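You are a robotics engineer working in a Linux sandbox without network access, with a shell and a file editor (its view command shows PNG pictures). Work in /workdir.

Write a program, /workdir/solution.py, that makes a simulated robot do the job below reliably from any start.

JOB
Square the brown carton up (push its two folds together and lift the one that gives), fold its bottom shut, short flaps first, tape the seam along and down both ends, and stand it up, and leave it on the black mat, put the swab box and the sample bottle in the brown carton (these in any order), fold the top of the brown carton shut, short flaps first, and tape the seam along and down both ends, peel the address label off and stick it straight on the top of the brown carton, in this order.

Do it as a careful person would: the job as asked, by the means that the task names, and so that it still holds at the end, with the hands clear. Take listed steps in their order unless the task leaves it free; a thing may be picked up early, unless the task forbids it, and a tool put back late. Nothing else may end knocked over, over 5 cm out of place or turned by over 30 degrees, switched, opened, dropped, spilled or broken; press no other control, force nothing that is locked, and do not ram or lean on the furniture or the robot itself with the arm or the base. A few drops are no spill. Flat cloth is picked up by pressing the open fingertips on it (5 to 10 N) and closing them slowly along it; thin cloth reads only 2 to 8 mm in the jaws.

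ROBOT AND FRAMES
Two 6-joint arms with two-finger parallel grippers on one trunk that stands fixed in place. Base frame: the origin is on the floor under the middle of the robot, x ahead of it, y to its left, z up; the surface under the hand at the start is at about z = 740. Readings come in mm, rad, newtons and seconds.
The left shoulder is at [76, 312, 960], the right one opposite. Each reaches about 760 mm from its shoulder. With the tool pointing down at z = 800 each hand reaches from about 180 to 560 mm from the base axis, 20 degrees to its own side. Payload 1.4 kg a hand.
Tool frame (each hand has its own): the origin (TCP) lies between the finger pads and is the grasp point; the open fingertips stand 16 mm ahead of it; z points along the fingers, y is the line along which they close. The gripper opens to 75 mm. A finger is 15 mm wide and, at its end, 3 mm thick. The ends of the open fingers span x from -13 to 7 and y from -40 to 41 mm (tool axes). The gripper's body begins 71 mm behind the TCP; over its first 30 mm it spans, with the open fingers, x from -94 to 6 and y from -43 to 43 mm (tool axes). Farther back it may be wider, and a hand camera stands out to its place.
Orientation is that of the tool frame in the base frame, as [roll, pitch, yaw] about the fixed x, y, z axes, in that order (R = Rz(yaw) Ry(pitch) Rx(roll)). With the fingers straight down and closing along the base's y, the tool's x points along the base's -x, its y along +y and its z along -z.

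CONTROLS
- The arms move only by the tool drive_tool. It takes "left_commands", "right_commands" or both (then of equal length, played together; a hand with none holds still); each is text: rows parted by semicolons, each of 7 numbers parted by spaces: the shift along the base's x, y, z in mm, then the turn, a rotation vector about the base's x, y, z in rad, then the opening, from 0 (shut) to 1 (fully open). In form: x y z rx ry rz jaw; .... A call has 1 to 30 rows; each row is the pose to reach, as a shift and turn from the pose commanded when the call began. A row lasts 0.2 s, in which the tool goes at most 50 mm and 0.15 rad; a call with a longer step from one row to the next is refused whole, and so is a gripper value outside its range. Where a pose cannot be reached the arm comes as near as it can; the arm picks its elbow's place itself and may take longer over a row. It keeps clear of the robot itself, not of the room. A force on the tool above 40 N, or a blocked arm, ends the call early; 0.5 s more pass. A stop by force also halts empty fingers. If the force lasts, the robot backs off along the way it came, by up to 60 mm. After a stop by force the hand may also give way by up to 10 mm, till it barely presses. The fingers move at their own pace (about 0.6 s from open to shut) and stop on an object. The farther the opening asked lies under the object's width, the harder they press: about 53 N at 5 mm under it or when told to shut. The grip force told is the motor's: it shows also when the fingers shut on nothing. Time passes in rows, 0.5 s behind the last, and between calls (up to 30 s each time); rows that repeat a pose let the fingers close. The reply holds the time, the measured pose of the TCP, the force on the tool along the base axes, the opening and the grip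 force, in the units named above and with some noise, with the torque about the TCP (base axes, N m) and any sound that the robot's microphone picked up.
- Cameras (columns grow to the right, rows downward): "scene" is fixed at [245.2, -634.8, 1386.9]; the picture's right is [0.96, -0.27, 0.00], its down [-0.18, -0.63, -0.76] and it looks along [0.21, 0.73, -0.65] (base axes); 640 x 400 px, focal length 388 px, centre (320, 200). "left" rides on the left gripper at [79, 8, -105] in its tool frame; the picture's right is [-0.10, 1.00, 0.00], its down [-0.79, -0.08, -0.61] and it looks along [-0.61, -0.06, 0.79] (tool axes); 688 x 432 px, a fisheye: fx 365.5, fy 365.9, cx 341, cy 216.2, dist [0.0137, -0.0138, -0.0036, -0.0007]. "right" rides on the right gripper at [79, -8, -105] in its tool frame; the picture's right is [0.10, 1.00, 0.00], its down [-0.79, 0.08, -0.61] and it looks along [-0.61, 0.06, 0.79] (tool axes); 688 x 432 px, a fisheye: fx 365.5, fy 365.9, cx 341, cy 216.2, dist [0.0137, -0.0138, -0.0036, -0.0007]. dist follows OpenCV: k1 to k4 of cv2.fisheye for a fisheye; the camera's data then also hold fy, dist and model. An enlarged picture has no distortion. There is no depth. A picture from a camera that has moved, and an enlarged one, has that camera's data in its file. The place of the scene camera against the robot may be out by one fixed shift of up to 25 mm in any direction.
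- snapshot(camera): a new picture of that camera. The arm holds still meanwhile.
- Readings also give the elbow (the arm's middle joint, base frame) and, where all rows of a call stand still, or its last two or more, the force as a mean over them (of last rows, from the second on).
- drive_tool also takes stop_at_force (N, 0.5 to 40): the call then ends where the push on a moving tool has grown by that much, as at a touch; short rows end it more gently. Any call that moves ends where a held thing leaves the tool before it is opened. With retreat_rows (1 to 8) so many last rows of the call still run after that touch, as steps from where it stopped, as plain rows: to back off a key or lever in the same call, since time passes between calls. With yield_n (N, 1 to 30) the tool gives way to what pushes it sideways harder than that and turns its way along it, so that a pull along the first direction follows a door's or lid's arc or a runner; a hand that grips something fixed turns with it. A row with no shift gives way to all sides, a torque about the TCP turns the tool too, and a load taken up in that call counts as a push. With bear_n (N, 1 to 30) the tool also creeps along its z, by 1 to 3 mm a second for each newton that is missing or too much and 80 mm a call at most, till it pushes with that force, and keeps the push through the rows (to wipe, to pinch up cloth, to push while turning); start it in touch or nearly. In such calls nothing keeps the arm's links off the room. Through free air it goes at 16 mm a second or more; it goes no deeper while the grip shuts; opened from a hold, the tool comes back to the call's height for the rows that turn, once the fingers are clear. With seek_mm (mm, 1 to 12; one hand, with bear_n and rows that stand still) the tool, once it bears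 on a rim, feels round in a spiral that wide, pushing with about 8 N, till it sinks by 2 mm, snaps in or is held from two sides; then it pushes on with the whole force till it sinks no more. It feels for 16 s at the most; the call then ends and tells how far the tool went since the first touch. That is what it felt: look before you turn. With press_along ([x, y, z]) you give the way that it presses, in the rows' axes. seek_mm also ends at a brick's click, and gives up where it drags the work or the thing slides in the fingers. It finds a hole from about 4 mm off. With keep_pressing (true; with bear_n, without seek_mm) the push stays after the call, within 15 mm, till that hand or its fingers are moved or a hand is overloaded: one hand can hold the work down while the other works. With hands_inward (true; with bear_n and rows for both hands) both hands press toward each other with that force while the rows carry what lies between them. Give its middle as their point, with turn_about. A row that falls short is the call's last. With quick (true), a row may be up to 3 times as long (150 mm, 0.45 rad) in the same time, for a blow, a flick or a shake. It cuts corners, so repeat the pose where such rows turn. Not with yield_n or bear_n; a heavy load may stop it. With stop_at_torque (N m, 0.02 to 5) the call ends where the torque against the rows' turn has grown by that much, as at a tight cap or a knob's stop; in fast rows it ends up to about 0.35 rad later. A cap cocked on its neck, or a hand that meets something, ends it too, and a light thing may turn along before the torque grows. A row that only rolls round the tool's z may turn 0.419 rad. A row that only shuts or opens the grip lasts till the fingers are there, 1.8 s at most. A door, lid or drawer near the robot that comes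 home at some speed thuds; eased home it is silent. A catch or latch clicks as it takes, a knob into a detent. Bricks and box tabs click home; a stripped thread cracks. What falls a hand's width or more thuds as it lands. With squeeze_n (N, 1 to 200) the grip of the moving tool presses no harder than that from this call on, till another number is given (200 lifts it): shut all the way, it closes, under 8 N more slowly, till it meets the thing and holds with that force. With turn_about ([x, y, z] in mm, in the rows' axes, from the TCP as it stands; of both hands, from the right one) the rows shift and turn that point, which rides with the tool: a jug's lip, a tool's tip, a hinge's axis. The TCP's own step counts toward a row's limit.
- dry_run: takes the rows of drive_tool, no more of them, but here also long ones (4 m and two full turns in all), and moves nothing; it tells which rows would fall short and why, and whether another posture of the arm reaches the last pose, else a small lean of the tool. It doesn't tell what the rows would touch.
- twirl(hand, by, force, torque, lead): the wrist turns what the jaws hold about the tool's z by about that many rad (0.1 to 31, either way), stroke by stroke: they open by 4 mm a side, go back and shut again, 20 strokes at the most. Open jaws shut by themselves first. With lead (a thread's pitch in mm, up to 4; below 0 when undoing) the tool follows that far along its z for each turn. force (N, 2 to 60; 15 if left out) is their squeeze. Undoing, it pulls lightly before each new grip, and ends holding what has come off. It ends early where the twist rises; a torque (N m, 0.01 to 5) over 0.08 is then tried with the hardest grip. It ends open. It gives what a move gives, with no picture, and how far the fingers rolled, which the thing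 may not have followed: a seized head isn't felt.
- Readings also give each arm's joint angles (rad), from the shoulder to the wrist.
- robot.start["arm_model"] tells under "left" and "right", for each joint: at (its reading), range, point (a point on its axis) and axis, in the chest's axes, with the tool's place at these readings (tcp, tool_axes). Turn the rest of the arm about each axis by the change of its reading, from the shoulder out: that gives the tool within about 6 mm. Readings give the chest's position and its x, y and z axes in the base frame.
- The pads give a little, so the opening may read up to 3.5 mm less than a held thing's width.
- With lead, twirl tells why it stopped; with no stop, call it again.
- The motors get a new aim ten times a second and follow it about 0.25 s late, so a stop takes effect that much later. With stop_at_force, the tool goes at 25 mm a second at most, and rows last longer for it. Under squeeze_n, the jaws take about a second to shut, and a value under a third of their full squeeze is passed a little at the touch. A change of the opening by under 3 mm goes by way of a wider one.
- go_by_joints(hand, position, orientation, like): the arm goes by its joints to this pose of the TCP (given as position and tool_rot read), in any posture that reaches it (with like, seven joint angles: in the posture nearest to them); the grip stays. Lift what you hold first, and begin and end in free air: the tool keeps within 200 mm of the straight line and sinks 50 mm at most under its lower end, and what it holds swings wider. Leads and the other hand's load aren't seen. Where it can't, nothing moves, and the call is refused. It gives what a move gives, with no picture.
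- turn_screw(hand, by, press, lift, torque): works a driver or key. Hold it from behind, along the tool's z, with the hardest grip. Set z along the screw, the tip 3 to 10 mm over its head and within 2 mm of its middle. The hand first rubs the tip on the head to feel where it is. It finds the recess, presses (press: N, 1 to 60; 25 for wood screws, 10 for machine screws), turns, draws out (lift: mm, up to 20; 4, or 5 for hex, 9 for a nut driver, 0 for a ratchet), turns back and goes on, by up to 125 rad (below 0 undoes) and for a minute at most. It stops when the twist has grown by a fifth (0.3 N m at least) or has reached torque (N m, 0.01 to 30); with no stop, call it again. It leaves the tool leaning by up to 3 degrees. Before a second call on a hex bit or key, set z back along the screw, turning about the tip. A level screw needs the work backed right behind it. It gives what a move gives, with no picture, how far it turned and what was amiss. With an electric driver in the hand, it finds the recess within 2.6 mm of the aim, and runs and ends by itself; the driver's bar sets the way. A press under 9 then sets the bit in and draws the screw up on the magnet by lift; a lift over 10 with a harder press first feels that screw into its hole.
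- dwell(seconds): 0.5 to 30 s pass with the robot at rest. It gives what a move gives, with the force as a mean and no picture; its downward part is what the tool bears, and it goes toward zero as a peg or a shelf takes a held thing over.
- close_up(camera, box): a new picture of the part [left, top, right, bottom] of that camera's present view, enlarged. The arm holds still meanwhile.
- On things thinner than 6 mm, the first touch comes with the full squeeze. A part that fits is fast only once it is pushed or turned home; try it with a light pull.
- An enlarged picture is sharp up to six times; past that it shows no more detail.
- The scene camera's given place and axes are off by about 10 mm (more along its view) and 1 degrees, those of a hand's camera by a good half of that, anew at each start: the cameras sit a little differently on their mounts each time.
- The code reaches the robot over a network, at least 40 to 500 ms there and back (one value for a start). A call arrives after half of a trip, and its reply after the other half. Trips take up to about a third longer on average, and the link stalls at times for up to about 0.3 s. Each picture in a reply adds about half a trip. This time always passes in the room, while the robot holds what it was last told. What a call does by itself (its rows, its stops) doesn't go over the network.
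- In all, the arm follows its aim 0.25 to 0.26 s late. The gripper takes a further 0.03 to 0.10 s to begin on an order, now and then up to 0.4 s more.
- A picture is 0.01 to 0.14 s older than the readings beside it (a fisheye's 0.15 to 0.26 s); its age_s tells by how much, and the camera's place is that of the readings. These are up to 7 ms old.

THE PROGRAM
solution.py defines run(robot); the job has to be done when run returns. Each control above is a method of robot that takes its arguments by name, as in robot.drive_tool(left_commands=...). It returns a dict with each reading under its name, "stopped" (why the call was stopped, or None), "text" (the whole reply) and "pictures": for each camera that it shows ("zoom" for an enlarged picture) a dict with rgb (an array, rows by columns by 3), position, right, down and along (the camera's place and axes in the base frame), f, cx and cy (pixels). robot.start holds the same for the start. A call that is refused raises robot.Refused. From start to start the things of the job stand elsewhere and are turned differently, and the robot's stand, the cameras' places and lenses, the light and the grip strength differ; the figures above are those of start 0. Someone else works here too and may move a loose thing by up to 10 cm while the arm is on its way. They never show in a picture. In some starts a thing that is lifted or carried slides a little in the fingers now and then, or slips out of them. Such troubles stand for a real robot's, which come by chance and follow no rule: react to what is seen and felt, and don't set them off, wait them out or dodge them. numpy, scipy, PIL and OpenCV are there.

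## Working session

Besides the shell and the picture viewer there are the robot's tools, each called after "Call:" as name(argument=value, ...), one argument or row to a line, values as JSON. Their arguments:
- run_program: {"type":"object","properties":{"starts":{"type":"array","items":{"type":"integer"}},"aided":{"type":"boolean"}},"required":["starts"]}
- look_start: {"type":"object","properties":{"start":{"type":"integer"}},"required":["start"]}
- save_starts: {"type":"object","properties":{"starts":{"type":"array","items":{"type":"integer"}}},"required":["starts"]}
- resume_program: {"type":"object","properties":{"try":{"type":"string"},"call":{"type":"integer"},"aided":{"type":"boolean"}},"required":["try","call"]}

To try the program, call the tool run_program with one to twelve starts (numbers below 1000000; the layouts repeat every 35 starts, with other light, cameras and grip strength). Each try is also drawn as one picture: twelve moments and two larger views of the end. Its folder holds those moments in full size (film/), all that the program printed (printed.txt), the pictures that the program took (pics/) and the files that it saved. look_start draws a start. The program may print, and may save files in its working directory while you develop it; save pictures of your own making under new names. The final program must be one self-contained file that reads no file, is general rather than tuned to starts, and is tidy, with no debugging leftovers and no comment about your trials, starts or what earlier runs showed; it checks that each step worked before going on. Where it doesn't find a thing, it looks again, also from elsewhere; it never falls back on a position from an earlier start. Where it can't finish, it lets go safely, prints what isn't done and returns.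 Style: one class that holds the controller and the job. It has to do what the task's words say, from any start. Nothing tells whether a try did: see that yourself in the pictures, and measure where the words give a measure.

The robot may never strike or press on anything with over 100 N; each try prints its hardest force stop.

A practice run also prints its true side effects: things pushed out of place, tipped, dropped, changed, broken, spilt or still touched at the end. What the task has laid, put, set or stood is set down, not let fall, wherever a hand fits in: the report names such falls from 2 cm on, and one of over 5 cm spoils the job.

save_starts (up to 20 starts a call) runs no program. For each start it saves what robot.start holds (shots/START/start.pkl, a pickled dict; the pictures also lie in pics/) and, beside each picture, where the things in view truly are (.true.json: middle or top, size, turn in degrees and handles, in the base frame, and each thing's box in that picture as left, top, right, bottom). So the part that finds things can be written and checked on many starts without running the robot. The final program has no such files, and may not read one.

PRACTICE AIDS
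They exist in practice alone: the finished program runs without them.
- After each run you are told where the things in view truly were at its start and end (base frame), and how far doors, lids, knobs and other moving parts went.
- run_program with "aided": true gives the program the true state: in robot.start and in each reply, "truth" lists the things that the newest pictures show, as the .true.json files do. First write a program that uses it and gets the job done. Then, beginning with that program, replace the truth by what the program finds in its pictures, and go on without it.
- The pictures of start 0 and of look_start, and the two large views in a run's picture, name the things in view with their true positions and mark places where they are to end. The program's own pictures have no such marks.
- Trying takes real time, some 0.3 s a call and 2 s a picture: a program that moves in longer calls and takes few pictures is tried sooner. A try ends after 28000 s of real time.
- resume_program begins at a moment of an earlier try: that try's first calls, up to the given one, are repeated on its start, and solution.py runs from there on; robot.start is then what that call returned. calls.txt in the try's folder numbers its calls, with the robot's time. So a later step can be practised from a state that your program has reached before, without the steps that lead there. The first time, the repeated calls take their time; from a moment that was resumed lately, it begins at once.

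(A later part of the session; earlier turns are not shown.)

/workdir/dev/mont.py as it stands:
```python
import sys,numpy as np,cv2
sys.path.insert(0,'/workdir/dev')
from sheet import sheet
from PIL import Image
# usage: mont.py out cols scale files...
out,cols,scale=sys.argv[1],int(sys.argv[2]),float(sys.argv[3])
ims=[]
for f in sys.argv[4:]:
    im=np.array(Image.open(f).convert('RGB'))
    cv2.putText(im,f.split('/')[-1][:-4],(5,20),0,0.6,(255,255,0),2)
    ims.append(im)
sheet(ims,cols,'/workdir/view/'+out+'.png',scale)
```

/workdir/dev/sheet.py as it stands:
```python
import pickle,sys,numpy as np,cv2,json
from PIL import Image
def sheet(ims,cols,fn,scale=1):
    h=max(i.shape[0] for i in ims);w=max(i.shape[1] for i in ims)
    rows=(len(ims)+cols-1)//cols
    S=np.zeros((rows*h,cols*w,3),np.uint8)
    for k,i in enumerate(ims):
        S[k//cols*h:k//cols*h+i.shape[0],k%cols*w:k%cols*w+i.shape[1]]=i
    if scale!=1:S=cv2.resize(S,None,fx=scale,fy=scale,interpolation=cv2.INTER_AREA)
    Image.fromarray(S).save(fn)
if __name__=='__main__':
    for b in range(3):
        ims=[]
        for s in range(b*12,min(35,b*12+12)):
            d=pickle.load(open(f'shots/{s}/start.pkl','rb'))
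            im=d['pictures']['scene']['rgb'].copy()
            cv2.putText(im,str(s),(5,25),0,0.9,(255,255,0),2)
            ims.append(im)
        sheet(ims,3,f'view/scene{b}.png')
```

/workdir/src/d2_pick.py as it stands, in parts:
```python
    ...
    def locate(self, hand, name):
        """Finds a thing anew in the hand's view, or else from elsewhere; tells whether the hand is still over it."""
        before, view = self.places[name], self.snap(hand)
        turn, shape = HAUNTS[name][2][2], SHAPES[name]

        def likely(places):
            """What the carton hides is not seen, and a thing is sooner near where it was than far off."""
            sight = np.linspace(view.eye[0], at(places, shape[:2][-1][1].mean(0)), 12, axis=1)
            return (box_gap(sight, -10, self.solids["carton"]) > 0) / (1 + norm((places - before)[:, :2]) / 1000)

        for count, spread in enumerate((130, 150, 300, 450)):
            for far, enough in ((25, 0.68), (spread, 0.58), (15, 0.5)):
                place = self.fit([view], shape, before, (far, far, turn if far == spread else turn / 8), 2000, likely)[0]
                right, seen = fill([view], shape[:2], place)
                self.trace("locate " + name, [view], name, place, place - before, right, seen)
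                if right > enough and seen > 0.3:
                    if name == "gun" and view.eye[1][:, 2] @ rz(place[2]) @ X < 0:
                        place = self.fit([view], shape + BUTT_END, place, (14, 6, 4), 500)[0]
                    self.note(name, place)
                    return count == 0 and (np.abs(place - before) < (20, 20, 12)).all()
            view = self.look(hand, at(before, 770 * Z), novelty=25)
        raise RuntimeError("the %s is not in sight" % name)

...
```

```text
truly, at the start (base frame, mm): black mat top [485.0, 50.0, 742.0], turned -90.0 degrees; swab box middle [510.0, 328.0, 760.0], turned 146.0 degrees; brown carton inside top [496.0, 139.0, 815.0], turned -97.0 degrees; sample bottle middle [389.0, 319.0, 777.0], turned -112.0 degrees; address label middle [635.0, 328.0, 815.0], turned -87.0 degrees; brown carton back bottom flap middle [438.0, 5.0, 753.0], turned to 0.0 degrees (shut 90.0, open 0.0); brown carton right bottom flap middle [438.0, -25.0, 746.0], turned to -0.0 degrees (shut 90.0, open 0.0); brown carton left bottom flap middle [462.0, 174.0, 750.0], turned to 0.0 degrees (shut 90.0, open 0.0); brown carton front bottom flap middle [454.0, 144.0, 744.0], turned to 0.0 degrees (shut 90.0, open 0.0); brown carton back wall middle [524.0, -5.0, 753.0], turned to 178.0 degrees (shut 90.0, open 0.0); brown carton right wall middle [520.0, -35.0, 746.0], turned to 2.0 degrees (shut 90.0, open 0.0); brown carton left wall middle [544.0, 164.0, 750.0], turned to 2.0 degrees (shut 90.0, open 0.0); brown carton back top flap middle [609.0, -15.0, 753.0], turned to 0.0 degrees (shut 90.0, open 0.0); brown carton left top flap middle [626.0, 154.0, 750.0], turned to 0.0 degrees (shut 90.0, open 0.0); red tape gun middle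 [523.0, -268.0, 769.0], turned 6.0 degrees; brown carton front top flap middle [626.0, 124.0, 744.0], turned to 0.0 degrees (shut 90.0, open 0.0)
truly, at the end (base frame, mm): brown carton middle [550.0, -8.0, 794.0], turned -80.0 degrees; black mat top [485.0, 50.0, 742.0], turned -90.0 degrees; address label middle [476.0, -30.0, 847.0], turned -170.0 degrees; green tea towel middle [458.0, -426.0, 757.0]; brown carton right top flap middle [490.0, -89.0, 841.0], turned to 90.0 degrees (shut 90.0, open 0.0); brown carton right wall middle [497.0, -124.0, 794.0], turned to 87.3 degrees (shut 90.0, open 0.0); brown carton back wall middle [410.0, -39.0, 794.0], turned to 92.7 degrees (shut 90.0, open 0.0); brown carton back top flap middle [445.0, -33.0, 845.0], turned to 90.3 degrees (shut 90.0, open 0.0); red tape gun middle [524.0, -270.0, 769.0], turned 7.0 degrees; brown carton left wall middle [463.0, 77.0, 794.0], turned to 87.3 degrees (shut 90.0, open 0.0); brown carton left top flap middle [470.0, 42.0, 841.0], turned to 90.0 degrees (shut 90.0, open 0.0); red cloth middle [427.0, -612.0, 757.0]; brown carton front top flap middle [515.0, -14.0, 845.0], turned to 90.2 degrees (shut 90.0, open 0.0)
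truly, parts that move: brown carton back bottom flap turns from 90 (shut) to 0 (open) degrees: 0 at the start, 0 to 90.3 on the way, 90 at the end; brown carton right bottom flap turns from 90 (shut) to 0 (open) degrees: -0 at the start, -0 to 151.3 on the way, 89.7 at the end; brown carton left bottom flap turns from 90 (shut) to 0 (open) degrees: 0 at the start, 0 to 151.2 on the way, 89.7 at the end; brown carton front bottom flap turns from 90 (shut) to 0 (open) degrees: 0 at the start, 0 to 90.4 on the way, 90 at the end; brown carton back wall turns from 90 (shut) to 0 (open) degrees: 178 at the start, 45 to 178 on the way, 92.7 at the end; brown carton right wall turns from 90 (shut) to 0 (open) degrees: 2 at the start, 2 to 135 on the way, 87.3 at the end; brown carton left wall turns from 90 (shut) to 0 (open) degrees: 2 at the start, 2 to 135 on the way, 87.3 at the end; brown carton back top flap turns from 90 (shut) to 0 (open) degrees: 0 at the start, -0.1 to 90.4 on the way, 90.3 at the end

start 67: the program ran to its end; ended at 79 s after 55 calls; force stops 0; side effects: none; picture: runs/100_start67/film.png
truly, at the start (base frame, mm): brown carton middle [480.0, 70.0, 744.0], turned -90.0 degrees; black mat top [485.0, 0.0, 742.0], turned -90.0 degrees; swab box middle [470.0, 242.0, 760.0], turned -171.0 degrees; brown carton inside top [435.0, 70.0, 815.0], turned -90.0 degrees; sample bottle middle [677.0, 172.0, 777.0], turned -76.0 degrees; address label middle [640.0, 275.0, 815.0], turned -90.0 degrees; brown carton back bottom flap middle [394.0, -70.0, 753.0], turned to 0.0 degrees (shut 90.0, open 0.0); brown carton left bottom flap middle [398.0, 100.0, 750.0], turned to 0.0 degrees (shut 90.0, open 0.0); brown carton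 front bottom flap middle [394.0, 70.0, 744.0], turned to 0.0 degrees (shut 90.0, open 0.0); brown carton back wall middle [480.0, -70.0, 753.0], turned to 178.0 degrees (shut 90.0, open 0.0); brown carton left wall middle [480.0, 100.0, 750.0], turned to 2.0 degrees (shut 90.0, open 0.0); brown carton left top flap middle [562.0, 100.0, 750.0], turned to 0.0 degrees (shut 90.0, open 0.0); brown carton back top flap middle [566.0, -70.0, 753.0], turned to 0.0 degrees (shut 90.0, open 0.0); brown carton front top flap middle [566.0, 70.0, 744.0], turned to 0.0 degrees (shut 90.0, open 0.0); label feeder middle [666.0, 275.0, 777.0], turned -90.0 degrees; red tape gun middle [514.0, -296.0, 769.0], turned 10.0 degrees
truly, at the end (base frame, mm): brown carton middle [480.0, 70.0, 744.0], turned -90.0 degrees; black mat top [485.0, 0.0, 742.0], turned -90.0 degrees; swab box middle [470.0, 242.0, 760.0], turned -171.0 degrees; brown carton inside top [435.0, 70.0, 815.0], turned -90.0 degrees; sample bottle middle [677.0, 172.0, 777.0], turned -76.0 degrees; address label middle [640.0, 275.0, 815.0], turned -90.0 degrees; green tea towel middle [458.0, -476.0, 757.0]; brown carton right bottom flap middle [398.0, -100.0, 746.0], turned to -0.0 degrees (shut 90.0, open 0.0); brown carton left bottom flap middle [398.0, 100.0, 750.0], turned to 0.0 degrees (shut 90.0, open 0.0); red tape gun middle [514.0, -296.0, 769.0], turned 10.0 degrees; brown carton back bottom flap middle [394.0, -70.0, 753.0], turned to 0.0 degrees (shut 90.0, open 0.0); brown carton front bottom flap middle [394.0, 70.0, 744.0], turned to 0.0 degrees (shut 90.0, open 0.0); brown carton left wall middle [480.0, 100.0, 750.0], turned to 2.0 degrees (shut 90.0, open 0.0); brown carton back wall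 middle [480.0, -70.0, 753.0], turned to 178.0 degrees (shut 90.0, open 0.0)
truly, parts that move: brown carton back bottom flap turns from 90 (shut) to 0 (open) degrees: 0 at the start, 0 to 0 on the way, 0 at the end; brown carton left bottom flap turns from 90 (shut) to 0 (open) degrees: 0 at the start, 0 to 0 on the way, 0 at the end; brown carton front bottom flap turns from 90 (shut) to 0 (open) degrees: 0 at the start, 0 to 0 on the way, 0 at the end; brown carton back wall turns from 90 (shut) to 0 (open) degrees: 178 at the start, 178 to 178 on the way, 178 at the end; brown carton left wall turns from 90 (shut) to 0 (open) degrees: 2 at the start, 2 to 2 on the way, 2 at the end; brown carton left top flap turns from 90 (shut) to 0 (open) degrees: 0 at the start, 0 to 0 on the way, 0 at the end; brown carton back top flap turns from 90 (shut) to 0 (open) degrees: 0 at the start, 0 to 0 on the way, 0 at the end; brown carton front top flap turns from 90 (shut) to 0 (open) degrees: 0 at the start, 0 to 0 on the way, 0 at the end

start 65: the program ran to its end; ended at 1082 s after 512 calls; force stops 0; side effects: none; picture: runs/100_start65/film.png
truly, at the start (base frame, mm): black mat top [435.0, -50.0, 742.0], turned -90.0 degrees; swab box middle [462.0, 241.0, 760.0], turned 83.0 degrees; brown carton inside top [418.0, -1.0, 815.0], turned -104.0 degrees; sample bottle middle [314.0, 211.0, 777.0], turned -89.0 degrees; address label middle [565.0, 225.0, 815.0], turned -98.0 degrees; brown carton back bottom flap middle [344.0, -127.0, 753.0], turned to 0.0 degrees (shut 90.0, open 0.0); brown carton right bottom flap middle [341.0, -157.0, 746.0], turned to -0.0 degrees (shut 90.0, open 0.0); brown carton front bottom flap middle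 [377.0, 9.0, 744.0], turned to 0.0 degrees (shut 90.0, open 0.0); brown carton left bottom flap middle [388.0, 38.0, 750.0], turned to 0.0 degrees (shut 90.0, open 0.0); brown carton back wall middle [428.0, -147.0, 753.0], turned to 178.0 degrees (shut 90.0, open 0.0); brown carton right wall middle [421.0, -177.0, 746.0], turned to 2.0 degrees (shut 90.0, open 0.0); brown carton left wall middle [468.0, 18.0, 750.0], turned to 2.0 degrees (shut 90.0, open 0.0); brown carton back top flap middle [512.0, -168.0, 753.0], turned to 0.0 degrees (shut 90.0, open 0.0); label feeder middle [591.0, 221.0, 777.0], turned -98.0 degrees; brown carton front top flap middle [545.0, -32.0, 744.0], turned to 0.0 degrees (shut 90.0, open 0.0); brown carton left top flap middle [548.0, -2.0, 750.0], turned to 0.0 degrees (shut 90.0, open 0.0)
truly, at the end (base frame, mm): address label middle [452.0, -59.0, 847.0], turned -173.0 degrees; brown carton right top flap middle [459.0, -118.0, 841.0], turned to 90.0 degrees (shut 90.0, open 0.0); brown carton right wall middle [464.0, -153.0, 794.0], turned to 87.2 degrees (shut 90.0, open 0.0); green tea towel middle [408.0, -526.0, 757.0]; brown carton back top flap middle [418.0, -59.0, 845.0], turned to 90.3 degrees (shut 90.0, open 0.0); red tape gun middle [489.0, -347.0, 769.0], turned 17.0 degrees; brown carton back wall middle [382.0, -63.0, 794.0], turned to 92.8 degrees (shut 90.0, open 0.0); brown carton left wall middle [442.0, 49.0, 794.0], turned to 87.2 degrees (shut 90.0, open 0.0); brown carton front top flap middle [489.0, -45.0, 845.0], turned to 90.3 degrees (shut 90.0, open 0.0); brown carton left top flap middle [447.0, 14.0, 841.0], turned to 90.0 degrees (shut 90.0, open 0.0); label feeder middle [591.0, 221.0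, 777.0], turned -98.0 degrees
truly, parts that move: brown carton back bottom flap turns from 90 (shut) to 0 (open) degrees: 0 at the start, 0 to 90.3 on the way, 90 at the end; brown carton right bottom flap turns from 90 (shut) to 0 (open) degrees: -0 at the start, -0 to 152 on the way, 89.7 at the end; brown carton front bottom flap turns from 90 (shut) to 0 (open) degrees: 0 at the start, 0 to 90.4 on the way, 90 at the end; brown carton left bottom flap turns from 90 (shut) to 0 (open) degrees: 0 at the start, 0 to 149.3 on the way, 89.7 at the end; brown carton back wall turns from 90 (shut) to 0 (open) degrees: 178 at the start, 45 to 178 on the way, 92.8 at the end; brown carton right wall turns from 90 (shut) to 0 (open) degrees: 2 at the start, 2 to 135 on the way, 87.2 at the end; brown carton left wall turns from 90 (shut) to 0 (open) degrees: 2 at the start, 2 to 135 on the way, 87.2 at the end; brown carton back top flap turns from 90 (shut) to 0 (open) degrees: 0 at the start, 0 to 90.4 on the way, 90.3 at the end

start 61: the program ran to its end; ended at 1381 s after 624 calls; force stops 1, the hardest at 43 N; side effects: none; picture: runs/100_start61/film.png
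truly, at the start (base frame, mm): brown carton middle [343.0, -55.0, 744.0], turned 26.0 degrees; black mat top [335.0, -50.0, 742.0], turned -90.0 degrees; swab box middle [361.0, 213.0, 760.0], turned 72.0 degrees; brown carton inside top [362.0, -96.0, 815.0], turned 26.0 degrees; sample bottle middle [252.0, 272.0, 777.0], turned -164.0 degrees; address label middle [469.0, 233.0, 815.0], turned -91.0 degrees; brown carton left wall middle [315.0, -68.0, 750.0], turned to 2.0 degrees (shut 90.0, open 0.0); brown carton left top flap middle [280.0, 6.0, 750.0], turned to 0.0 degrees (shut 90.0, open 0.0); brown carton left bottom flap middle [351.0, -143.0, 750.0], turned to 0.0 degrees (shut 90.0, open 0.0); brown carton front top flap middle [305.0, 22.0, 744.0], turned to 0.0 degrees (shut 90.0, open 0.0); label feeder middle [495.0, 232.0, 777.0], turned -91.0 degrees; brown carton front bottom flap middle [380.0, -133.0, 744.0], turned to 0.0 degrees (shut 90.0, open 0.0); brown carton back top flap middle [431.0, 83.0, 753.0], turned to 0.0 degrees (shut 90.0, open 0.0); brown carton back wall middle [469.0, 5.0, 753.0], turned to 178.0 degrees (shut 90.0, open 0.0); brown carton back bottom flap middle [506.0, -73.0, 753.0], turned to 0.0 degrees (shut 90.0, open 0.0); red tape gun middle [362.0, -352.0, 769.0], turned 8.0 degrees
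truly, at the end (base frame, mm): brown carton middle [454.0, -52.0, 794.0], turned -91.0 degrees; black mat top [335.0, -50.0, 742.0], turned -90.0 degrees; address label middle [382.0, -53.0, 847.0], turned 179.0 degrees; red tape gun middle [357.0, -352.0, 769.0], turned 9.0 degrees; brown carton right top flap middle [380.0, -117.0, 841.0], turned to 90.7 degrees (shut 90.0, open 0.0); brown carton right wall middle [380.0, -153.0, 794.0], turned to 88.8 degrees (shut 90.0, open 0.0); green tea towel middle [308.0, -526.0, 757.0]; brown carton back top flap middle [346.0, -52.0, 845.0], turned to 90.3 degrees (shut 90.0, open 0.0); brown carton back wall middle [311.0, -51.0, 794.0], turned to 91.2 degrees (shut 90.0, open 0.0); label feeder middle [494.0, 232.0, 777.0], turned -91.0 degrees; brown carton front top flap middle [419.0, -51.0, 845.0], turned to 90.3 degrees (shut 90.0, open 0.0); brown carton left wall middle [385.0, 51.0, 794.0], turned to 88.8 degrees (shut 90.0, open 0.0); brown carton left top flap middle [385.0, 15.0, 841.0], turned to 90.0 degrees (shut 90.0, open 0.0); red cloth middle [277.0, -712.0, 757.0]
truly, parts that move: brown carton left wall turns from 90 (shut) to 0 (open) degrees: 2 at the start, 2 to 135 on the way, 88.8 at the end; brown carton left top flap turns from 90 (shut) to 0 (open) degrees: 0 at the start, 0 to 136.3 on the way, 90 at the end; brown carton left bottom flap turns from 90 (shut) to 0 (open) degrees: 0 at the start, 0 to 152.4 on the way, 89.7 at the end; brown carton front top flap turns from 90 (shut) to 0 (open) degrees: 0 at the start, -2.9 to 90.4 on the way, 90.3 at the end; brown carton front bottom flap turns from 90 (shut) to 0 (open) degrees: 0 at the start, 0 to 90.4 on the way, 90 at the end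; brown carton back top flap turns from 90 (shut) to 0 (open) degrees: 0 at the start, 0 to 90.4 on the way, 90.3 at the end; brown carton back wall turns from 90 (shut) to 0 (open) degrees: 178 at the start, 45 to 178 on the way, 91.2 at the end; brown carton back bottom flap turns from 90 (shut) to 0 (open) degrees: 0 at the start, 0 to 90.4 on the way, 90 at the end

start 56: the program ran to its end; ended at 1354 s after 546 calls; force stops 0; side effects: none; picture: runs/100_start56/film.png
truly, at the start (base frame, mm): brown carton middle [430.0, 120.0, 744.0], turned -90.0 degrees; black mat top [435.0, 50.0, 742.0], turned -90.0 degrees; swab box middle [476.0, 294.0, 761.0], turned -137.0 degrees; brown carton inside top [385.0, 120.0, 815.0], turned -90.0 degrees; sample bottle middle [299.0, 335.0, 777.0], turned 43.0 degrees; address label middle [590.0, 325.0, 815.0], turned -90.0 degrees; brown carton back bottom flap middle [344.0, -20.0, 753.0], turned to 0.0 degrees (shut 90.0, open 0.0); brown carton right bottom flap middle [348.0, -50.0, 746.0], turned to -0.0 degrees (shut 90.0, open 0.0); brown carton back wall middle [430.0, -20.0, 753.0], turned to 178.0 degrees (shut 90.0, open 0.0); brown carton front bottom flap middle [344.0, 120.0, 744.0], turned to 0.0 degrees (shut 90.0, open 0.0); brown carton right wall middle [430.0, -50.0, 746.0], turned to 2.0 degrees (shut 90.0, open 0.0); brown carton left bottom flap middle [348.0, 150.0, 750.0], turned to 0.0 degrees (shut 90.0, open 0.0); brown carton left wall middle [430.0, 150.0, 750.0], turned to 2.0 degrees (shut 90.0, open 0.0); brown carton back top flap middle [516.0, -20.0, 753.0], turned to 0.0 degrees (shut 90.0, open 0.0); brown carton right top flap middle [512.0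, -50.0, 746.0], turned to -0.0 degrees (shut 90.0, open 0.0); brown carton front top flap middle [516.0, 120.0, 744.0], turned to 0.0 degrees (shut 90.0, open 0.0)
truly, at the end (base frame, mm): brown carton middle [544.0, -11.0, 794.0], turned -89.0 degrees; address label middle [470.0, -17.0, 847.0], turned -178.0 degrees; green tea towel middle [408.0, -426.0, 757.0]; red tape gun middle [463.0, -245.0, 769.0], turned 11.0 degrees; brown carton right top flap middle [472.0, -82.0, 841.0], turned to 89.9 degrees (shut 90.0, open 0.0); brown carton right wall middle [474.0, -117.0, 794.0], turned to 87.2 degrees (shut 90.0, open 0.0); brown carton left wall middle [471.0, 87.0, 794.0], turned to 87.2 degrees (shut 90.0, open 0.0); brown carton back top flap middle [437.0, -19.0, 845.0], turned to 90.2 degrees (shut 90.0, open 0.0); brown carton left top flap middle [473.0, 51.0, 841.0], turned to 89.9 degrees (shut 90.0, open 0.0); red cloth middle [377.0, -612.0, 757.0]; brown carton back wall middle [401.0, -19.0, 794.0], turned to 92.8 degrees (shut 90.0, open 0.0); brown carton front top flap middle [509.0, -12.0, 845.0], turned to 90.2 degrees (shut 90.0, open 0.0); label feeder middle [616.0, 325.0, 777.0], turned -90.0 degrees
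truly, parts that move: brown carton back bottom flap turns from 90 (shut) to 0 (open) degrees: 0 at the start, 0 to 90.3 on the way, 90 at the end; brown carton right bottom flap turns from 90 (shut) to 0 (open) degrees: -0 at the start, -0 to 151.2 on the way, 89.7 at the end; brown carton back wall turns from 90 (shut) to 0 (open) degrees: 178 at the start, 45 to 178 on the way, 92.8 at the end; brown carton front bottom flap turns from 90 (shut) to 0 (open) degrees: 0 at the start, 0 to 90.4 on the way, 90 at the end; brown carton right wall turns from 90 (shut) to 0 (open) degrees: 2 at the start, 2 to 135 on the way, 87.2 at the end; brown carton left bottom flap turns from 90 (shut) to 0 (open) degrees: 0 at the start, 0 to 149.1 on the way, 89.7 at the end; brown carton left wall turns from 90 (shut) to 0 (open) degrees: 2 at the start, 2 to 135 on the way, 87.2 at the end; brown carton back top flap turns from 90 (shut) to 0 (open) degrees: 0 at the start, 0 to 90.4 on the way, 90.2 at the end

start 53: the program ran to its end; ended at 1547 s after 718 calls; force stops 0; side effects: none; picture: runs/100_start53/film.png
truly, at the start (base frame, mm): brown carton middle [357.0, -27.0, 744.0], turned -99.0 degrees; black mat top [335.0, -50.0, 742.0], turned -90.0 degrees; swab box middle [367.0, 223.0, 760.0], turned 3.0 degrees; brown carton inside top [313.0, -19.0, 815.0], turned -99.0 degrees; sample bottle middle [246.0, 220.0, 777.0], turned 87.0 degrees; address label middle [526.0, 211.0, 815.0], turned -89.0 degrees; brown carton back bottom flap middle [249.0, -150.0, 753.0], turned to 0.0 degrees (shut 90.0, open 0.0); brown carton front bottom flap middle [272.0, -12.0, 744.0], turned to 0.0 degrees (shut 90.0, open 0.0); brown carton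 left bottom flap middle [281.0, 17.0, 750.0], turned to 0.0 degrees (shut 90.0, open 0.0); brown carton back wall middle [334.0, -165.0, 753.0], turned to 178.0 degrees (shut 90.0, open 0.0); brown carton left wall middle [362.0, 3.0, 750.0], turned to 2.0 degrees (shut 90.0, open 0.0); brown carton right bottom flap middle [248.0, -181.0, 746.0], turned to -0.0 degrees (shut 90.0, open 0.0); brown carton right wall middle [329.0, -194.0, 746.0], turned to 2.0 degrees (shut 90.0, open 0.0); brown carton back top flap middle [420.0, -179.0, 753.0], turned to 0.0 degrees (shut 90.0, open 0.0); brown carton left top flap middle [444.0, -10.0, 750.0], turned to 0.0 degrees (shut 90.0, open 0.0); brown carton front top flap middle [442.0, -41.0, 744.0], turned to 0.0 degrees (shut 90.0, open 0.0)
truly, at the end (base frame, mm): brown carton middle [484.0, -31.0, 794.0], turned -84.0 degrees; black mat top [335.0, -50.0, 742.0], turned -90.0 degrees; address label middle [526.0, 211.0, 815.0], turned -89.0 degrees; red tape gun middle [358.0, -347.0, 769.0], turned 11.0 degrees; green tea towel middle [308.0, -526.0, 757.0]; brown carton right top flap middle [418.0, -108.0, 840.0], turned to 92.0 degrees (shut 90.0, open 0.0); brown carton right wall middle [424.0, -143.0, 794.0], turned to 87.4 degrees (shut 90.0, open 0.0); brown carton back top flap middle [377.0, -49.0, 845.0], turned to 90.3 degrees (shut 90.0, open 0.0); brown carton back wall middle [342.0, -53.0, 794.0], turned to 92.6 degrees (shut 90.0, open 0.0); brown carton left wall middle [401.0, 59.0, 794.0], turned to 87.4 degrees (shut 90.0, open 0.0); brown carton left top flap middle [407.0, 24.0, 841.0], turned to 90.0 degrees (shut 90.0, open 0.0); brown carton front top flap middle [448.0, -35.0, 845.0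], turned to 90.3 degrees (shut 90.0, open 0.0); label feeder middle [552.0, 211.0, 777.0], turned -89.0 degrees; brown carton left bottom flap middle [407.0, 24.0, 747.0], turned to 89.7 degrees (shut 90.0, open 0.0)
truly, parts that move: brown carton back bottom flap turns from 90 (shut) to 0 (open) degrees: 0 at the start, 0 to 90.3 on the way, 90 at the end; brown carton front bottom flap turns from 90 (shut) to 0 (open) degrees: 0 at the start, 0 to 90.4 on the way, 90 at the end; brown carton left bottom flap turns from 90 (shut) to 0 (open) degrees: 0 at the start, 0 to 150.6 on the way, 89.7 at the end; brown carton back wall turns from 90 (shut) to 0 (open) degrees: 178 at the start, 45 to 178 on the way, 92.6 at the end; brown carton left wall turns from 90 (shut) to 0 (open) degrees: 2 at the start, 2 to 135 on the way, 87.4 at the end; brown carton right bottom flap turns from 90 (shut) to 0 (open) degrees: -0 at the start, -0 to 150.7 on the way, 89.7 at the end; brown carton right wall turns from 90 (shut) to 0 (open) degrees: 2 at the start, 2 to 135 on the way, 87.4 at the end; brown carton back top flap turns from 90 (shut) to 0 (open) degrees: 0 at the start, -1.1 to 90.4 on the way, 90.3 at the end

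start 51: the program ran to its end; ended at 701 s after 312 calls; force stops 0; side effects: none; picture: runs/100_start51/film.png
truly, at the start (base frame, mm): brown carton middle [540.0, -203.0, 744.0], turned -116.0 degrees; black mat top [535.0, -150.0, 742.0], turned -90.0 degrees; swab box middle [542.0, 165.0, 760.0], turned 166.0 degrees; brown carton inside top [500.0, -184.0, 815.0], turned -116.0 degrees; sample bottle middle [485.0, 79.0, 777.0], turned -141.0 degrees; address label middle [705.0, 113.0, 815.0], turned -101.0 degrees; brown carton back bottom flap middle [402.0, -292.0, 753.0], turned to 0.0 degrees (shut 90.0, open 0.0); brown carton right bottom flap middle [392.0, -321.0, 746.0], turned to -0.0 degrees (shut 90.0, open 0.0); brown carton front bottom flap middle [462.0, -166.0, 744.0], turned to 0.0 degrees (shut 90.0, open 0.0); brown carton left bottom flap middle [479.0, -141.0, 750.0], turned to 0.0 degrees (shut 90.0, open 0.0); brown carton back wall middle [480.0, -330.0, 753.0], turned to 178.0 degrees (shut 90.0, open 0.0); brown carton right wall middle [467.0, -357.0, 746.0], turned to 2.0 degrees (shut 90.0, open 0.0); brown carton left wall middle [553.0, -176.0, 750.0], turned to 2.0 degrees (shut 90.0, open 0.0); brown carton back top flap middle [558.0, -367.0, 753.0], turned to 0.0 degrees (shut 90.0, open 0.0); brown carton right top flap middle [541.0, -392.0, 746.0], turned to -0.0 degrees (shut 90.0, open 0.0); brown carton front top flap middle [618.0, -240.0, 744.0], turned to 0.0 degrees (shut 90.0, open 0.0)
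truly, at the end (base frame, mm): brown carton middle [401.0, -174.0, 145.0], turned -89.0 degrees; black mat top [535.0, -150.0, 742.0], turned -90.0 degrees; swab box middle [542.0, 165.0, 760.0], turned 166.0 degrees; sample bottle middle [485.0, 79.0, 777.0], turned -141.0 degrees; address label middle [705.0, 113.0, 815.0], turned -101.0 degrees
truly, parts that move: brown carton back bottom flap turns from 90 (shut) to 0 (open) degrees: 0 at the start, 0 to 90.3 on the way, 90.1 at the end; brown carton right bottom flap turns from 90 (shut) to 0 (open) degrees: -0 at the start, -0 to 148.8 on the way, 90.3 at the end; brown carton front bottom flap turns from 90 (shut) to 0 (open) degrees: 0 at the start, 0 to 90.4 on the way, 90.4 at the end; brown carton left bottom flap turns from 90 (shut) to 0 (open) degrees: 0 at the start, 0 to 150.7 on the way, 90.4 at the end; brown carton back wall turns from 90 (shut) to 0 (open) degrees: 178 at the start, 45 to 178 on the way, 90.7 at the end; brown carton right wall turns from 90 (shut) to 0 (open) degrees: 2 at the start, 2 to 135 on the way, 89.3 at the end; brown carton left wall turns from 90 (shut) to 0 (open) degrees: 2 at the start, 2 to 135 on the way, 89.3 at the end; brown carton back top flap turns from 90 (shut) to 0 (open) degrees: 0 at the start, 0 to 2.5 on the way, 1.1 at the end

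start 47: the program ran to its end; ended at 1261 s after 533 calls; force stops 0; side effects: none; picture: runs/100_start47/film.png
truly, at the start (base frame, mm): brown carton middle [498.0, -83.0, 744.0], turned -78.0 degrees; black mat top [485.0, -100.0, 742.0], turned -90.0 degrees; swab box middle [372.0, 77.0, 762.0], turned -97.0 degrees; brown carton inside top [454.0, -92.0, 815.0], turned -78.0 degrees; sample bottle middle [485.0, 178.0, 777.0], turned -139.0 degrees; address label middle [627.0, 179.0, 815.0], turned -101.0 degrees; brown carton front bottom flap middle [413.0, -101.0, 744.0], turned to 0.0 degrees (shut 90.0, open 0.0); brown carton left bottom flap middle [411.0, -71.0, 750.0], turned to 0.0 degrees (shut 90.0, open 0.0); brown carton back bottom flap middle [443.0, -238.0, 753.0], turned to 0.0 degrees (shut 90.0, open 0.0); brown carton left wall middle [491.0, -53.0, 750.0], turned to 2.0 degrees (shut 90.0, open 0.0); brown carton back wall middle [527.0, -219.0, 753.0], turned to 178.0 degrees (shut 90.0, open 0.0); brown carton right wall middle [534.0, -249.0, 746.0], turned to 2.0 degrees (shut 90.0, open 0.0); brown carton left top flap middle [572.0, -36.0, 750.0], turned to 0.0 degrees (shut 90.0, open 0.0); brown carton front top flap middle [582.0, -64.0, 744.0], turned to 0.0 degrees (shut 90.0, open 0.0); brown carton back top flap middle [612.0, -201.0, 753.0], turned to 0.0 degrees (shut 90.0, open 0.0); red tape gun middle [543.0, -400.0, 769.0], turned 10.0 degrees
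truly, at the end (base frame, mm): brown carton middle [518.0, -71.0, 794.0], turned -86.0 degrees; address label middle [446.0, -79.0, 847.0], turned -175.0 degrees; brown carton right top flap middle [450.0, -144.0, 840.0], turned to 91.7 degrees (shut 90.0, open 0.0); brown carton right wall middle [453.0, -180.0, 794.0], turned to 88.2 degrees (shut 90.0, open 0.0); brown carton back top flap middle [410.0, -83.0, 845.0], turned to 90.4 degrees (shut 90.0, open 0.0); brown carton back wall middle [375.0, -86.0, 794.0], turned to 91.8 degrees (shut 90.0, open 0.0); brown carton front top flap middle [482.0, -74.0, 845.0], turned to 90.3 degrees (shut 90.0, open 0.0); red tape gun middle [543.0, -396.0, 769.0], turned 11.0 degrees; green tea towel middle [458.0, -576.0, 757.0]; brown carton left top flap middle [442.0, -12.0, 841.0], turned to 90.1 degrees (shut 90.0, open 0.0); brown carton left wall middle [438.0, 23.0, 794.0], turned to 88.2 degrees (shut 90.0, open 0.0)
truly, parts that move: brown carton front bottom flap turns from 90 (shut) to 0 (open) degrees: 0 at the start, 0 to 90.4 on the way, 90 at the end; brown carton left bottom flap turns from 90 (shut) to 0 (open) degrees: 0 at the start, 0 to 150.4 on the way, 89.7 at the end; brown carton back bottom flap turns from 90 (shut) to 0 (open) degrees: 0 at the start, 0 to 90.4 on the way, 90 at the end; brown carton left wall turns from 90 (shut) to 0 (open) degrees: 2 at the start, 2 to 135 on the way, 88.2 at the end; brown carton back wall turns from 90 (shut) to 0 (open) degrees: 178 at the start, 45 to 178 on the way, 91.8 at the end; brown carton right wall turns from 90 (shut) to 0 (open) degrees: 2 at the start, 2 to 135 on the way, 88.2 at the end; brown carton left top flap turns from 90 (shut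) to 0 (open) degrees: 0 at the start, 0 to 136.4 on the way, 90.1 at the end; brown carton front top flap turns from 90 (shut) to 0 (open) degrees: 0 at the start, -2 to 90.4 on the way, 90.3 at the end

start 52: the program ran to its end; ended at 1088 s after 509 calls; force stops 0; side effects: none; picture: runs/100_start52/film.png
truly, at the start (base frame, mm): brown carton middle [426.0, 51.0, 744.0], turned -79.0 degrees; black mat top [435.0, 0.0, 742.0], turned -90.0 degrees; swab box middle [319.0, 285.0, 760.0], turned -91.0 degrees; brown carton inside top [383.0, 42.0, 815.0], turned -79.0 degrees; sample bottle middle [435.0, 338.0, 777.0], turned 79.0 degrees; address label middle [569.0, 278.0, 815.0], turned -110.0 degrees; brown carton front bottom flap middle [342.0, 35.0, 744.0], turned to 0.0 degrees (shut 90.0, open 0.0); brown carton back bottom flap middle [368.0, -103.0, 753.0], turned to 0.0 degrees (shut 90.0, open 0.0); brown carton left bottom flap middle [340.0, 65.0, 750.0], turned to 0.0 degrees (shut 90.0, open 0.0); brown carton right bottom flap middle [378.0, -132.0, 746.0], turned to -0.0 degrees (shut 90.0, open 0.0); brown carton back wall middle [453.0, -86.0, 753.0], turned to 178.0 degrees (shut 90.0, open 0.0); brown carton left wall middle [421.0, 81.0, 750.0], turned to 2.0 degrees (shut 90.0, open 0.0); brown carton right wall middle [459.0, -116.0, 746.0], turned to 2.0 degrees (shut 90.0, open 0.0); brown carton left top flap middle [502.0, 96.0, 750.0], turned to 0.0 degrees (shut 90.0, open 0.0); brown carton front top flap middle [511.0, 67.0, 744.0], turned to 0.0 degrees (shut 90.0, open 0.0); brown carton back top flap middle [538.0, -70.0, 753.0], turned to 0.0 degrees (shut 90.0, open 0.0)
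truly, at the end (base frame, mm): brown carton middle [518.0, -55.0, 794.0], turned -83.0 degrees; address label middle [446.0, -67.0, 847.0], turned -172.0 degrees; green tea towel middle [408.0, -476.0, 757.0]; brown carton right top flap middle [456.0, -130.0, 841.0], turned to 90.8 degrees (shut 90.0, open 0.0); brown carton right wall middle [460.0, -165.0, 794.0], turned to 90.0 degrees (shut 90.0, open 0.0); brown carton back top flap middle [411.0, -69.0, 845.0], turned to 90.4 degrees (shut 90.0, open 0.0); brown carton back wall middle [376.0, -73.0, 794.0], turned to 90.0 degrees (shut 90.0, open 0.0); red tape gun middle [496.0, -312.0, 769.0], turned 8.0 degrees; brown carton front top flap middle [483.0, -60.0, 845.0], turned to 90.3 degrees (shut 90.0, open 0.0); brown carton left wall middle [434.0, 37.0, 794.0], turned to 90.0 degrees (shut 90.0, open 0.0); brown carton left top flap middle [438.0, 1.0, 841.0], turned to 90.0 degrees (shut 90.0, open 0.0); red cloth middle [377.0, -662.0, 757.0]; label feeder middle [594.0, 269.0, 777.0], turned -110.0 degrees
truly, parts that move: brown carton front bottom flap turns from 90 (shut) to 0 (open) degrees: 0 at the start, 0 to 90.5 on the way, 90 at the end; brown carton back bottom flap turns from 90 (shut) to 0 (open) degrees: 0 at the start, 0 to 90.3 on the way, 90 at the end; brown carton left bottom flap turns from 90 (shut) to 0 (open) degrees: 0 at the start, 0 to 151.4 on the way, 89.7 at the end; brown carton right bottom flap turns from 90 (shut) to 0 (open) degrees: -0 at the start, -0 to 151.3 on the way, 89.7 at the end; brown carton back wall turns from 90 (shut) to 0 (open) degrees: 178 at the start, 45 to 178 on the way, 90 at the end; brown carton left wall turns from 90 (shut) to 0 (open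) degrees: 2 at the start, 2 to 135 on the way, 90 at the end; brown carton right wall turns from 90 (shut) to 0 (open) degrees: 2 at the start, 2 to 135 on the way, 90 at the end; brown carton left top flap turns from 90 (shut) to 0 (open) degrees: 0 at the start, -1.2 to 136.3 on the way, 90 at the end
```

```bash
cd /workdir; G='TROUBLE|END|Not done|leant' W=200 N=12 ./logs | grep -v hardest | sed 's/C[=~].*//; s/; the commanded.*//; s/RuntimeError//; s/<_d[a-z]*//g'
```

```text
== 100_start47
END calls 533 cpu 63 time 1260.8 troubles 0 MB 278
== 100_start51
TROUBLE see_carton<turn_over ('the carton is not where it was left')
TROUBLE see_carton<turn_over ('the carton is not where it was left')
TROUBLE see_carton<turn_over ('the carton is not where it was left')
TROUBLE peer<look<views_of<see_carton<turn_over ('the right camera finds no free view')
TROUBLE peer<look<views_of<see_carton<turn_over ('the right camera finds no free view')
Not done: stand the carton up; put the swab box in; put the sample bottle in; slide the carton back; fold the short top flaps; fold and tape the long top flaps; leave the carton on the mat; stick the 
END calls 312 cpu 42 time 700.6 troubles 5 MB 279
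== 100_start52
TROUBLE drive<travel<stow ('a move was cut short: stopped in row 9 (left hand): the held thing left the tool
END calls 509 cpu 63 time 1088.1 troubles 1 MB 279
== 100_start53
TROUBLE travel<hold_down<tape_down<tape<close ('the left hand finds no free way')
TROUBLE drive<travel<park<put_away ('a move was cut short: out of reach')
TROUBLE travel<hold_down<tape_down<tape<close ('the left hand finds no free way')
TROUBLE drive<travel<park<put_away ('a move was cut short: out of reach')
TROUBLE travel<hold_down<tape_down<tape<close ('the left hand finds no free way')
TROUBLE drive<travel<park<put_away ('a move was cut short: out of reach')
TROUBLE drive<drive ('a move was cut short: out of reach')
TROUBLE move<reach<pick<take_gun<tape<close ('the right hand cannot reach [ 385. -335.  814.]')
TROUBLE travel<hold_down<tape_down<tape<close ('the left hand finds no free way')
TROUBLE drive<travel<park<put_away ('a move was cut short: out of reach')
Not done: fold and tape the long top flaps; leave the carton on the mat; stick the label on; put the tape gun back
END calls 718 cpu 97 time 1546.9 troubles 10 MB 278
== 100_start56
END calls 546 cpu 83 time 1354.0 troubles 0 MB 281
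== 100_start59
TROUBLE check_tape<close ('the tape does not cover the seam and both ends')
END calls 646 cpu 90 time 1409.3 troubles 1 MB 280
== 100_start61
TROUBLE drive<move<reach<open_tube<square ('a move was cut short: stopped in row 2 (left hand): the force on the tool passed its limit at 43 N (the readings are from after the stop
TROUBLE pick<stow ('there is no room to grip the box')
END calls 624 cpu 108 time 1381.0 troubles 2 MB 281
== 100_start63
END calls 507 cpu 71 time 1254.1 troubles 0 MB 279
== 100_start65
END calls 512 cpu 64 time 1081.6 troubles 0 MB 279
== 100_start66
TROUBLE square ('the carton does not stay open')
END calls 743 cpu 104 time 1805.8 troubles 1 MB 278
== 100_start67
TROUBLE pick<fetch ('there is no room to grip the bottle')
TROUBLE pick<fetch ('there is no room to grip the bottle')
TROUBLE pick<fetch ('there is no room to grip the bottle')
TROUBLE pick<fetch ('there is no room to grip the bottle')
TROUBLE pick<fetch ('there is no room to grip the bottle')
Not done: bring the contents near; square the carton up; lay the tape gun ready; stand the carton on end; fold the short bottom flaps; fold and tape the long bottom flaps; stand the carton up; put the
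END calls 55 cpu 12 time 79.0 troubles 5 MB 278
== 100_start69
TROUBLE check_tape<close ('the tape does not cover the seam and both ends')
END calls 628 cpu 74 time 1294.5 troubles 1 MB 281
```

```bash
cd /workdir && sed -n '/DONE 6 /,$p' runs/100_start51/log.txt | cut -c1-200 | head -30; echo; grep -v TROUBLE runs/100_start67/log.txt | cut -c1-200 | head -20
```

```text
DONE 6 fold and tape the long bottom flaps call 232 time 543.4
232 plan (457 -49 -2.7) 13
236 see (485 -77 5) 0 (507 442) (0.9 1.0) C=[414 -82 863] y-85 t90 BB=90 FB=90 LB=90 LW=89 RB=90
236 plan tape (206 44 44)
236 plan (481 -63 1.1) (25 10) 48
241 carry 5 l(431 30 846) F(-1 6 0) r(450 -177 844) F(-1 -7 -2) C=[413 -76 864] y-86 t90 BB=90 FB=90 LB=90 LW=89 RB=90
242 carry 8 l(469 41 906) F(-3 6 -1) r(474 -167 905) F(-2 -6 -1) C=[500 -63 907] y-91 t140 BB=90 FB=90 LB=90 LW=89 RB=90
243 carry 9 l(470 41 864) F(0 8 2) r(474 -167 863) F(0 -6 2) C=[500 -63 892] y-91 t148 BB=90 FB=90 LB=90 LW=89 RB=90
   [244] heard: thud, thud
244 carry None l(470 68 907) F(-1 0 0) r(474 -195 906) F(0 0 0) C=[ 410 -164  145] y-89 t180 BB~90 FB~90 LB~90 LW~89 RB~90
248 see (693 90 -36) 0 (-234 -289) (0.0 0.4) C=[ 410 -164  145] y-89 t180 BB~90 FB~90 LB~90 LW~89 RB~90
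TROUBLE see_carton<turn_over RuntimeError('the carton is not where it was left')
252 plan (459 -51 -12) 13
256 see (791 349 -28) 0 (-85 -99) (0.0 0.0) C~[ 409 -164  145] y-89 t180 BB~90 FB~90 LB~90 LW~89 RB~90
TROUBLE see_carton<turn_over RuntimeError('the carton is not where it was left')
260 plan (458 -51 -12) 14
266 see (884 589 -41) 0 (-178 -220) (0.0 0.3) C=[ 409 -163  145] y-89 t180 BB~90 FB~90 LB~90 LW~89 RB~90
TROUBLE see_carton<turn_over RuntimeError('the carton is not where it was left')
270 plan (476 -16 -12) -19
TROUBLE peer<look<views_of<see_carton<turn_over RuntimeError('the right camera finds no free view')
278 plan (491 -16 -12) -22
TROUBLE peer<look<views_of<see_carton<turn_over RuntimeError('the right camera finds no free view')
286 plan gun grip 0 (30 0.0) 15
287 plan gun grip 0 (30 0.0) 15
289 locate gun (452 -441 35) (-0.2 0.0 0.4) 0.9 1.0 C=[ 409 -163  145] y-89 t180 BB~90 FB~90 LB~90 LW~89 RB~90
291 locate gun (451 -438 36) (-0.8 2.7 1.0) 0.9 1.0 C=[ 409 -163  145] y-89 t180 BB~90 FB~90 LB~90 LW~89 RB~90
294 grip gun 22 21 l(220 339 982) F(0 0 0) r(407 -492 751) F(-1 1 2) C=[ 409 -163  145] y-89 t180 BB~90 FB~90 LB~90 LW~89 RB~90
307 put gun (696 -445 11) l(220 339 982) F(0 0 0) r(586 -476 801) F(1 0 -2) C=[ 409 -163  145] y-89 t180 BB~90 FB~90 LB~90 LW~89 RB~90
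308 locate gun (704 -444 11) (9 0.6 0.8) 0.9 1.0 C=[ 409 -163  145] y-89 t180 BB~90 FB~90 LB~90 LW~89 RB~90
Not done: stand the carton up; put the swab box in; put the sample bottle in; slide the carton back; fold the short top flaps; fold and tape the long top flaps; leave the carton on the mat; stick the 

DONE 0 survey the table call 24 time 38.6
mat(8 -17 -2.5) flat(1.5 -0.8 1.3) apex (-9 -9 -18 -8) (7 -2.4 9 -0.6) gun(2.7 1.2 0.7) box(1.8 1.6 0.3) bottle(1.8 5 0.0) label(2.8 2.7 0.7)
24 plan box False (0.0 0.0 0.0 12) 24
24 plan bottle False (-10 12 0.0 0.0) -498
25 plan bottle True (0.3 46 0.0 0.0) 5
27 locate bottle (724 143 -2.5) (30 -8 0.0) 0.8 1.1 C=[491  53 744] y-90 t0 
27 plan bottle True (0.2 52 0.0 0.0) -17
31 plan box False (0.0 0.0 0.0 12) 24
31 plan bottle False (-11 12 0.0 0.0) -632
32 plan bottle True (0.2 52 0.0 0.0) -17
36 plan box False (0.0 0.0 0.0 12) 24
36 plan bottle False (-11 12 0.0 0.0) -632
37 plan bottle True (0.2 52 0.0 0.0) -17
41 plan box False (0.0 0.0 0.0 12) 24
41 plan bottle False (-11 12 0.0 0.0) -632
42 plan bottle True (0.2 51 0.0 0.0) -17
46 plan box False (0.0 0.0 0.0 12) 24
46 plan bottle False (-11 12 0.0 0.0) -632
47 plan bottle True (0.2 52 0.0 0.0) -17
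Not done: bring the contents near; square the carton up; lay the tape gun ready; stand the carton on end; fold the short bottom flaps; fold and tape the long bottom flaps; stand the carton up; put the
```

```bash
cd /workdir && ls runs/100_start51/film | tr '\n' ' '; sed -n '240,246p' runs/100_start51/calls.txt | tr '\n' ';'; echo; for d in runs/100_* runs/099_*; do grep -A4 -m1 'carry 8.*BB=90' $d/log.txt | grep 'carry' | sed -E 's/.*(carry [0-9N]+).*(C.\[[^]]*\] y[-0-9]* t[0-9]*).*/\1 \2/' | tr '\n' '|'; echo ${d#runs/}; done; python3 dev/mont.py a 3 0.7 $(ls runs/100_start51/film/*.png | tail -4) runs/100_start51/v*see.jpg 2>/dev/null | head -0; python3 dev/mont.py a 2 0.9 $(ls runs/100_start51/film/*.png | tail -4)
```

```text
00_0s.png 01_29s.png 02_65s.png 03_96s.png 04_131s.png 05_172s.png 06_220s.png 07_278s.png 08_357s.png 09_470s.png 10_581s.png 11_701s.png 240 566.0 s drive_tool;241 568.9 s drive_tool;242 572.0 s drive_tool;243 574.7 s drive_tool;244 578.2 s drive_tool;245 580.9 s drive_tool;246 581.1 s snapshot;
carry 8 C=[482 -60 910] y-88 t143|carry 9 C=[473 -60 887] y-88 t180|carry N C=[473 -60 887] y-88 t180|100_start47
carry 8 C=[500 -63 907] y-91 t140|carry 9 C=[500 -63 892] y-91 t148|carry N C=[ 410 -164  145] y-89 t180|100_start51
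carry 8 C=[488 -47 917] y-86 t155|carry 9 C=[480 -49 887] y-87 t180|carry N C=[481 -49 887] y-86 t180|100_start52
100_start53
carry 8 C=[498 -26 910] y-80 t143|carry 9 C=[487 -27 887] y-80 t180|carry N C=[488 -28 887] y-80 t180|100_start56
carry 8 C=[474 -23 909] y-80 t139|carry 9 C=[477 -23 888] y-80 t143|carry N C=[364 -42 887] y-78 t180|100_start59
carry 8 C=[439 -53 908] y-88 t143|carry 9 C=[446 -52 883] y-88 t137|carry N C=[541 -51 794] y-88 t90|100_start61
carry 8 C=[493 -32 913] y-79 t146|carry 9 C=[484 -35 887] y-80 t180|carry N C=[484 -35 887] y-80 t180|100_start63
carry 8 C=[482 -49 915] y-83 t149|carry 9 C=[474 -49 887] y-83 t180|carry N C=[474 -49 887] y-83 t180|100_start65
carry 8 C=[427 -34 916] y-86 t159|carry 9 C=[420 -35 887] y-86 t180|carry N C=[420 -35 887] y-86 t180|100_start66
100_start67
carry 8 C=[511 -14 911] y-79 t147|carry 9 C=[498 -15 893] y-79 t174|carry N C=[490 -17 887] y-82 t180|100_start69
carry 8 C=[438 -15 887] y-62 t180|carry 9 C=[438 -14 887] y-62 t180|carry N C=[438 -17 887] y-63 t180|099_start24
carry 8 C=[477 -69 909] y-90 t144|carry 9 C=[468 -69 887] y-90 t180|carry N C=[468 -70 887] y-90 t180|099_start25
carry 8 C=[438 -55 912] y-86 t147|carry 9 C=[426 -56 888] y-87 t179|carry N C=[425 -56 887] y-87 t180|099_start26
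carry 8 C=[480 -50 904] y-88 t134|carry 9 C=[487 -50 882] y-88 t136|carry N C=[582 -48 794] y-88 t90|099_start27
carry 8 C=[485 -29 914] y-79 t154|carry 9 C=[478 -31 887] y-80 t180|carry N C=[478 -31 887] y-80 t180|099_start28
carry 8 C=[476 -54 905] y-86 t134|carry 9 C=[467 -54 896] y-87 t160|carry N C=[403 -58 887] y-87 t180|099_start29
099_start30
carry 8 C=[423 -25 909] y-87 t143|carry 9 C=[412 -26 887] y-88 t180|carry N C=[412 -26 887] y-88 t180|099_start31
carry 8 C=[477 -52 916] y-81 t150|carry 9 C=[469 -54 887] y-82 t180|carry N C=[469 -54 887] y-82 t180|099_start32
carry 8 C=[488 -56 902] y-85 t131|carry 9 C=[490 -56 890] y-86 t145|carry N C=[390 -60 887] y-83 t180|099_start33
carry 8 C=[476 -20 912] y-81 t138|carry 9 C=[467 -22 887] y-81 t180|carry N C=[467 -22 887] y-81 t180|099_start34
carry 8 C=[431 -66 914] y-93 t159|carry 9 C=[428 -66 887] y-93 t180|carry N C=[427 -66 887] y-93 t180|099_start6
```

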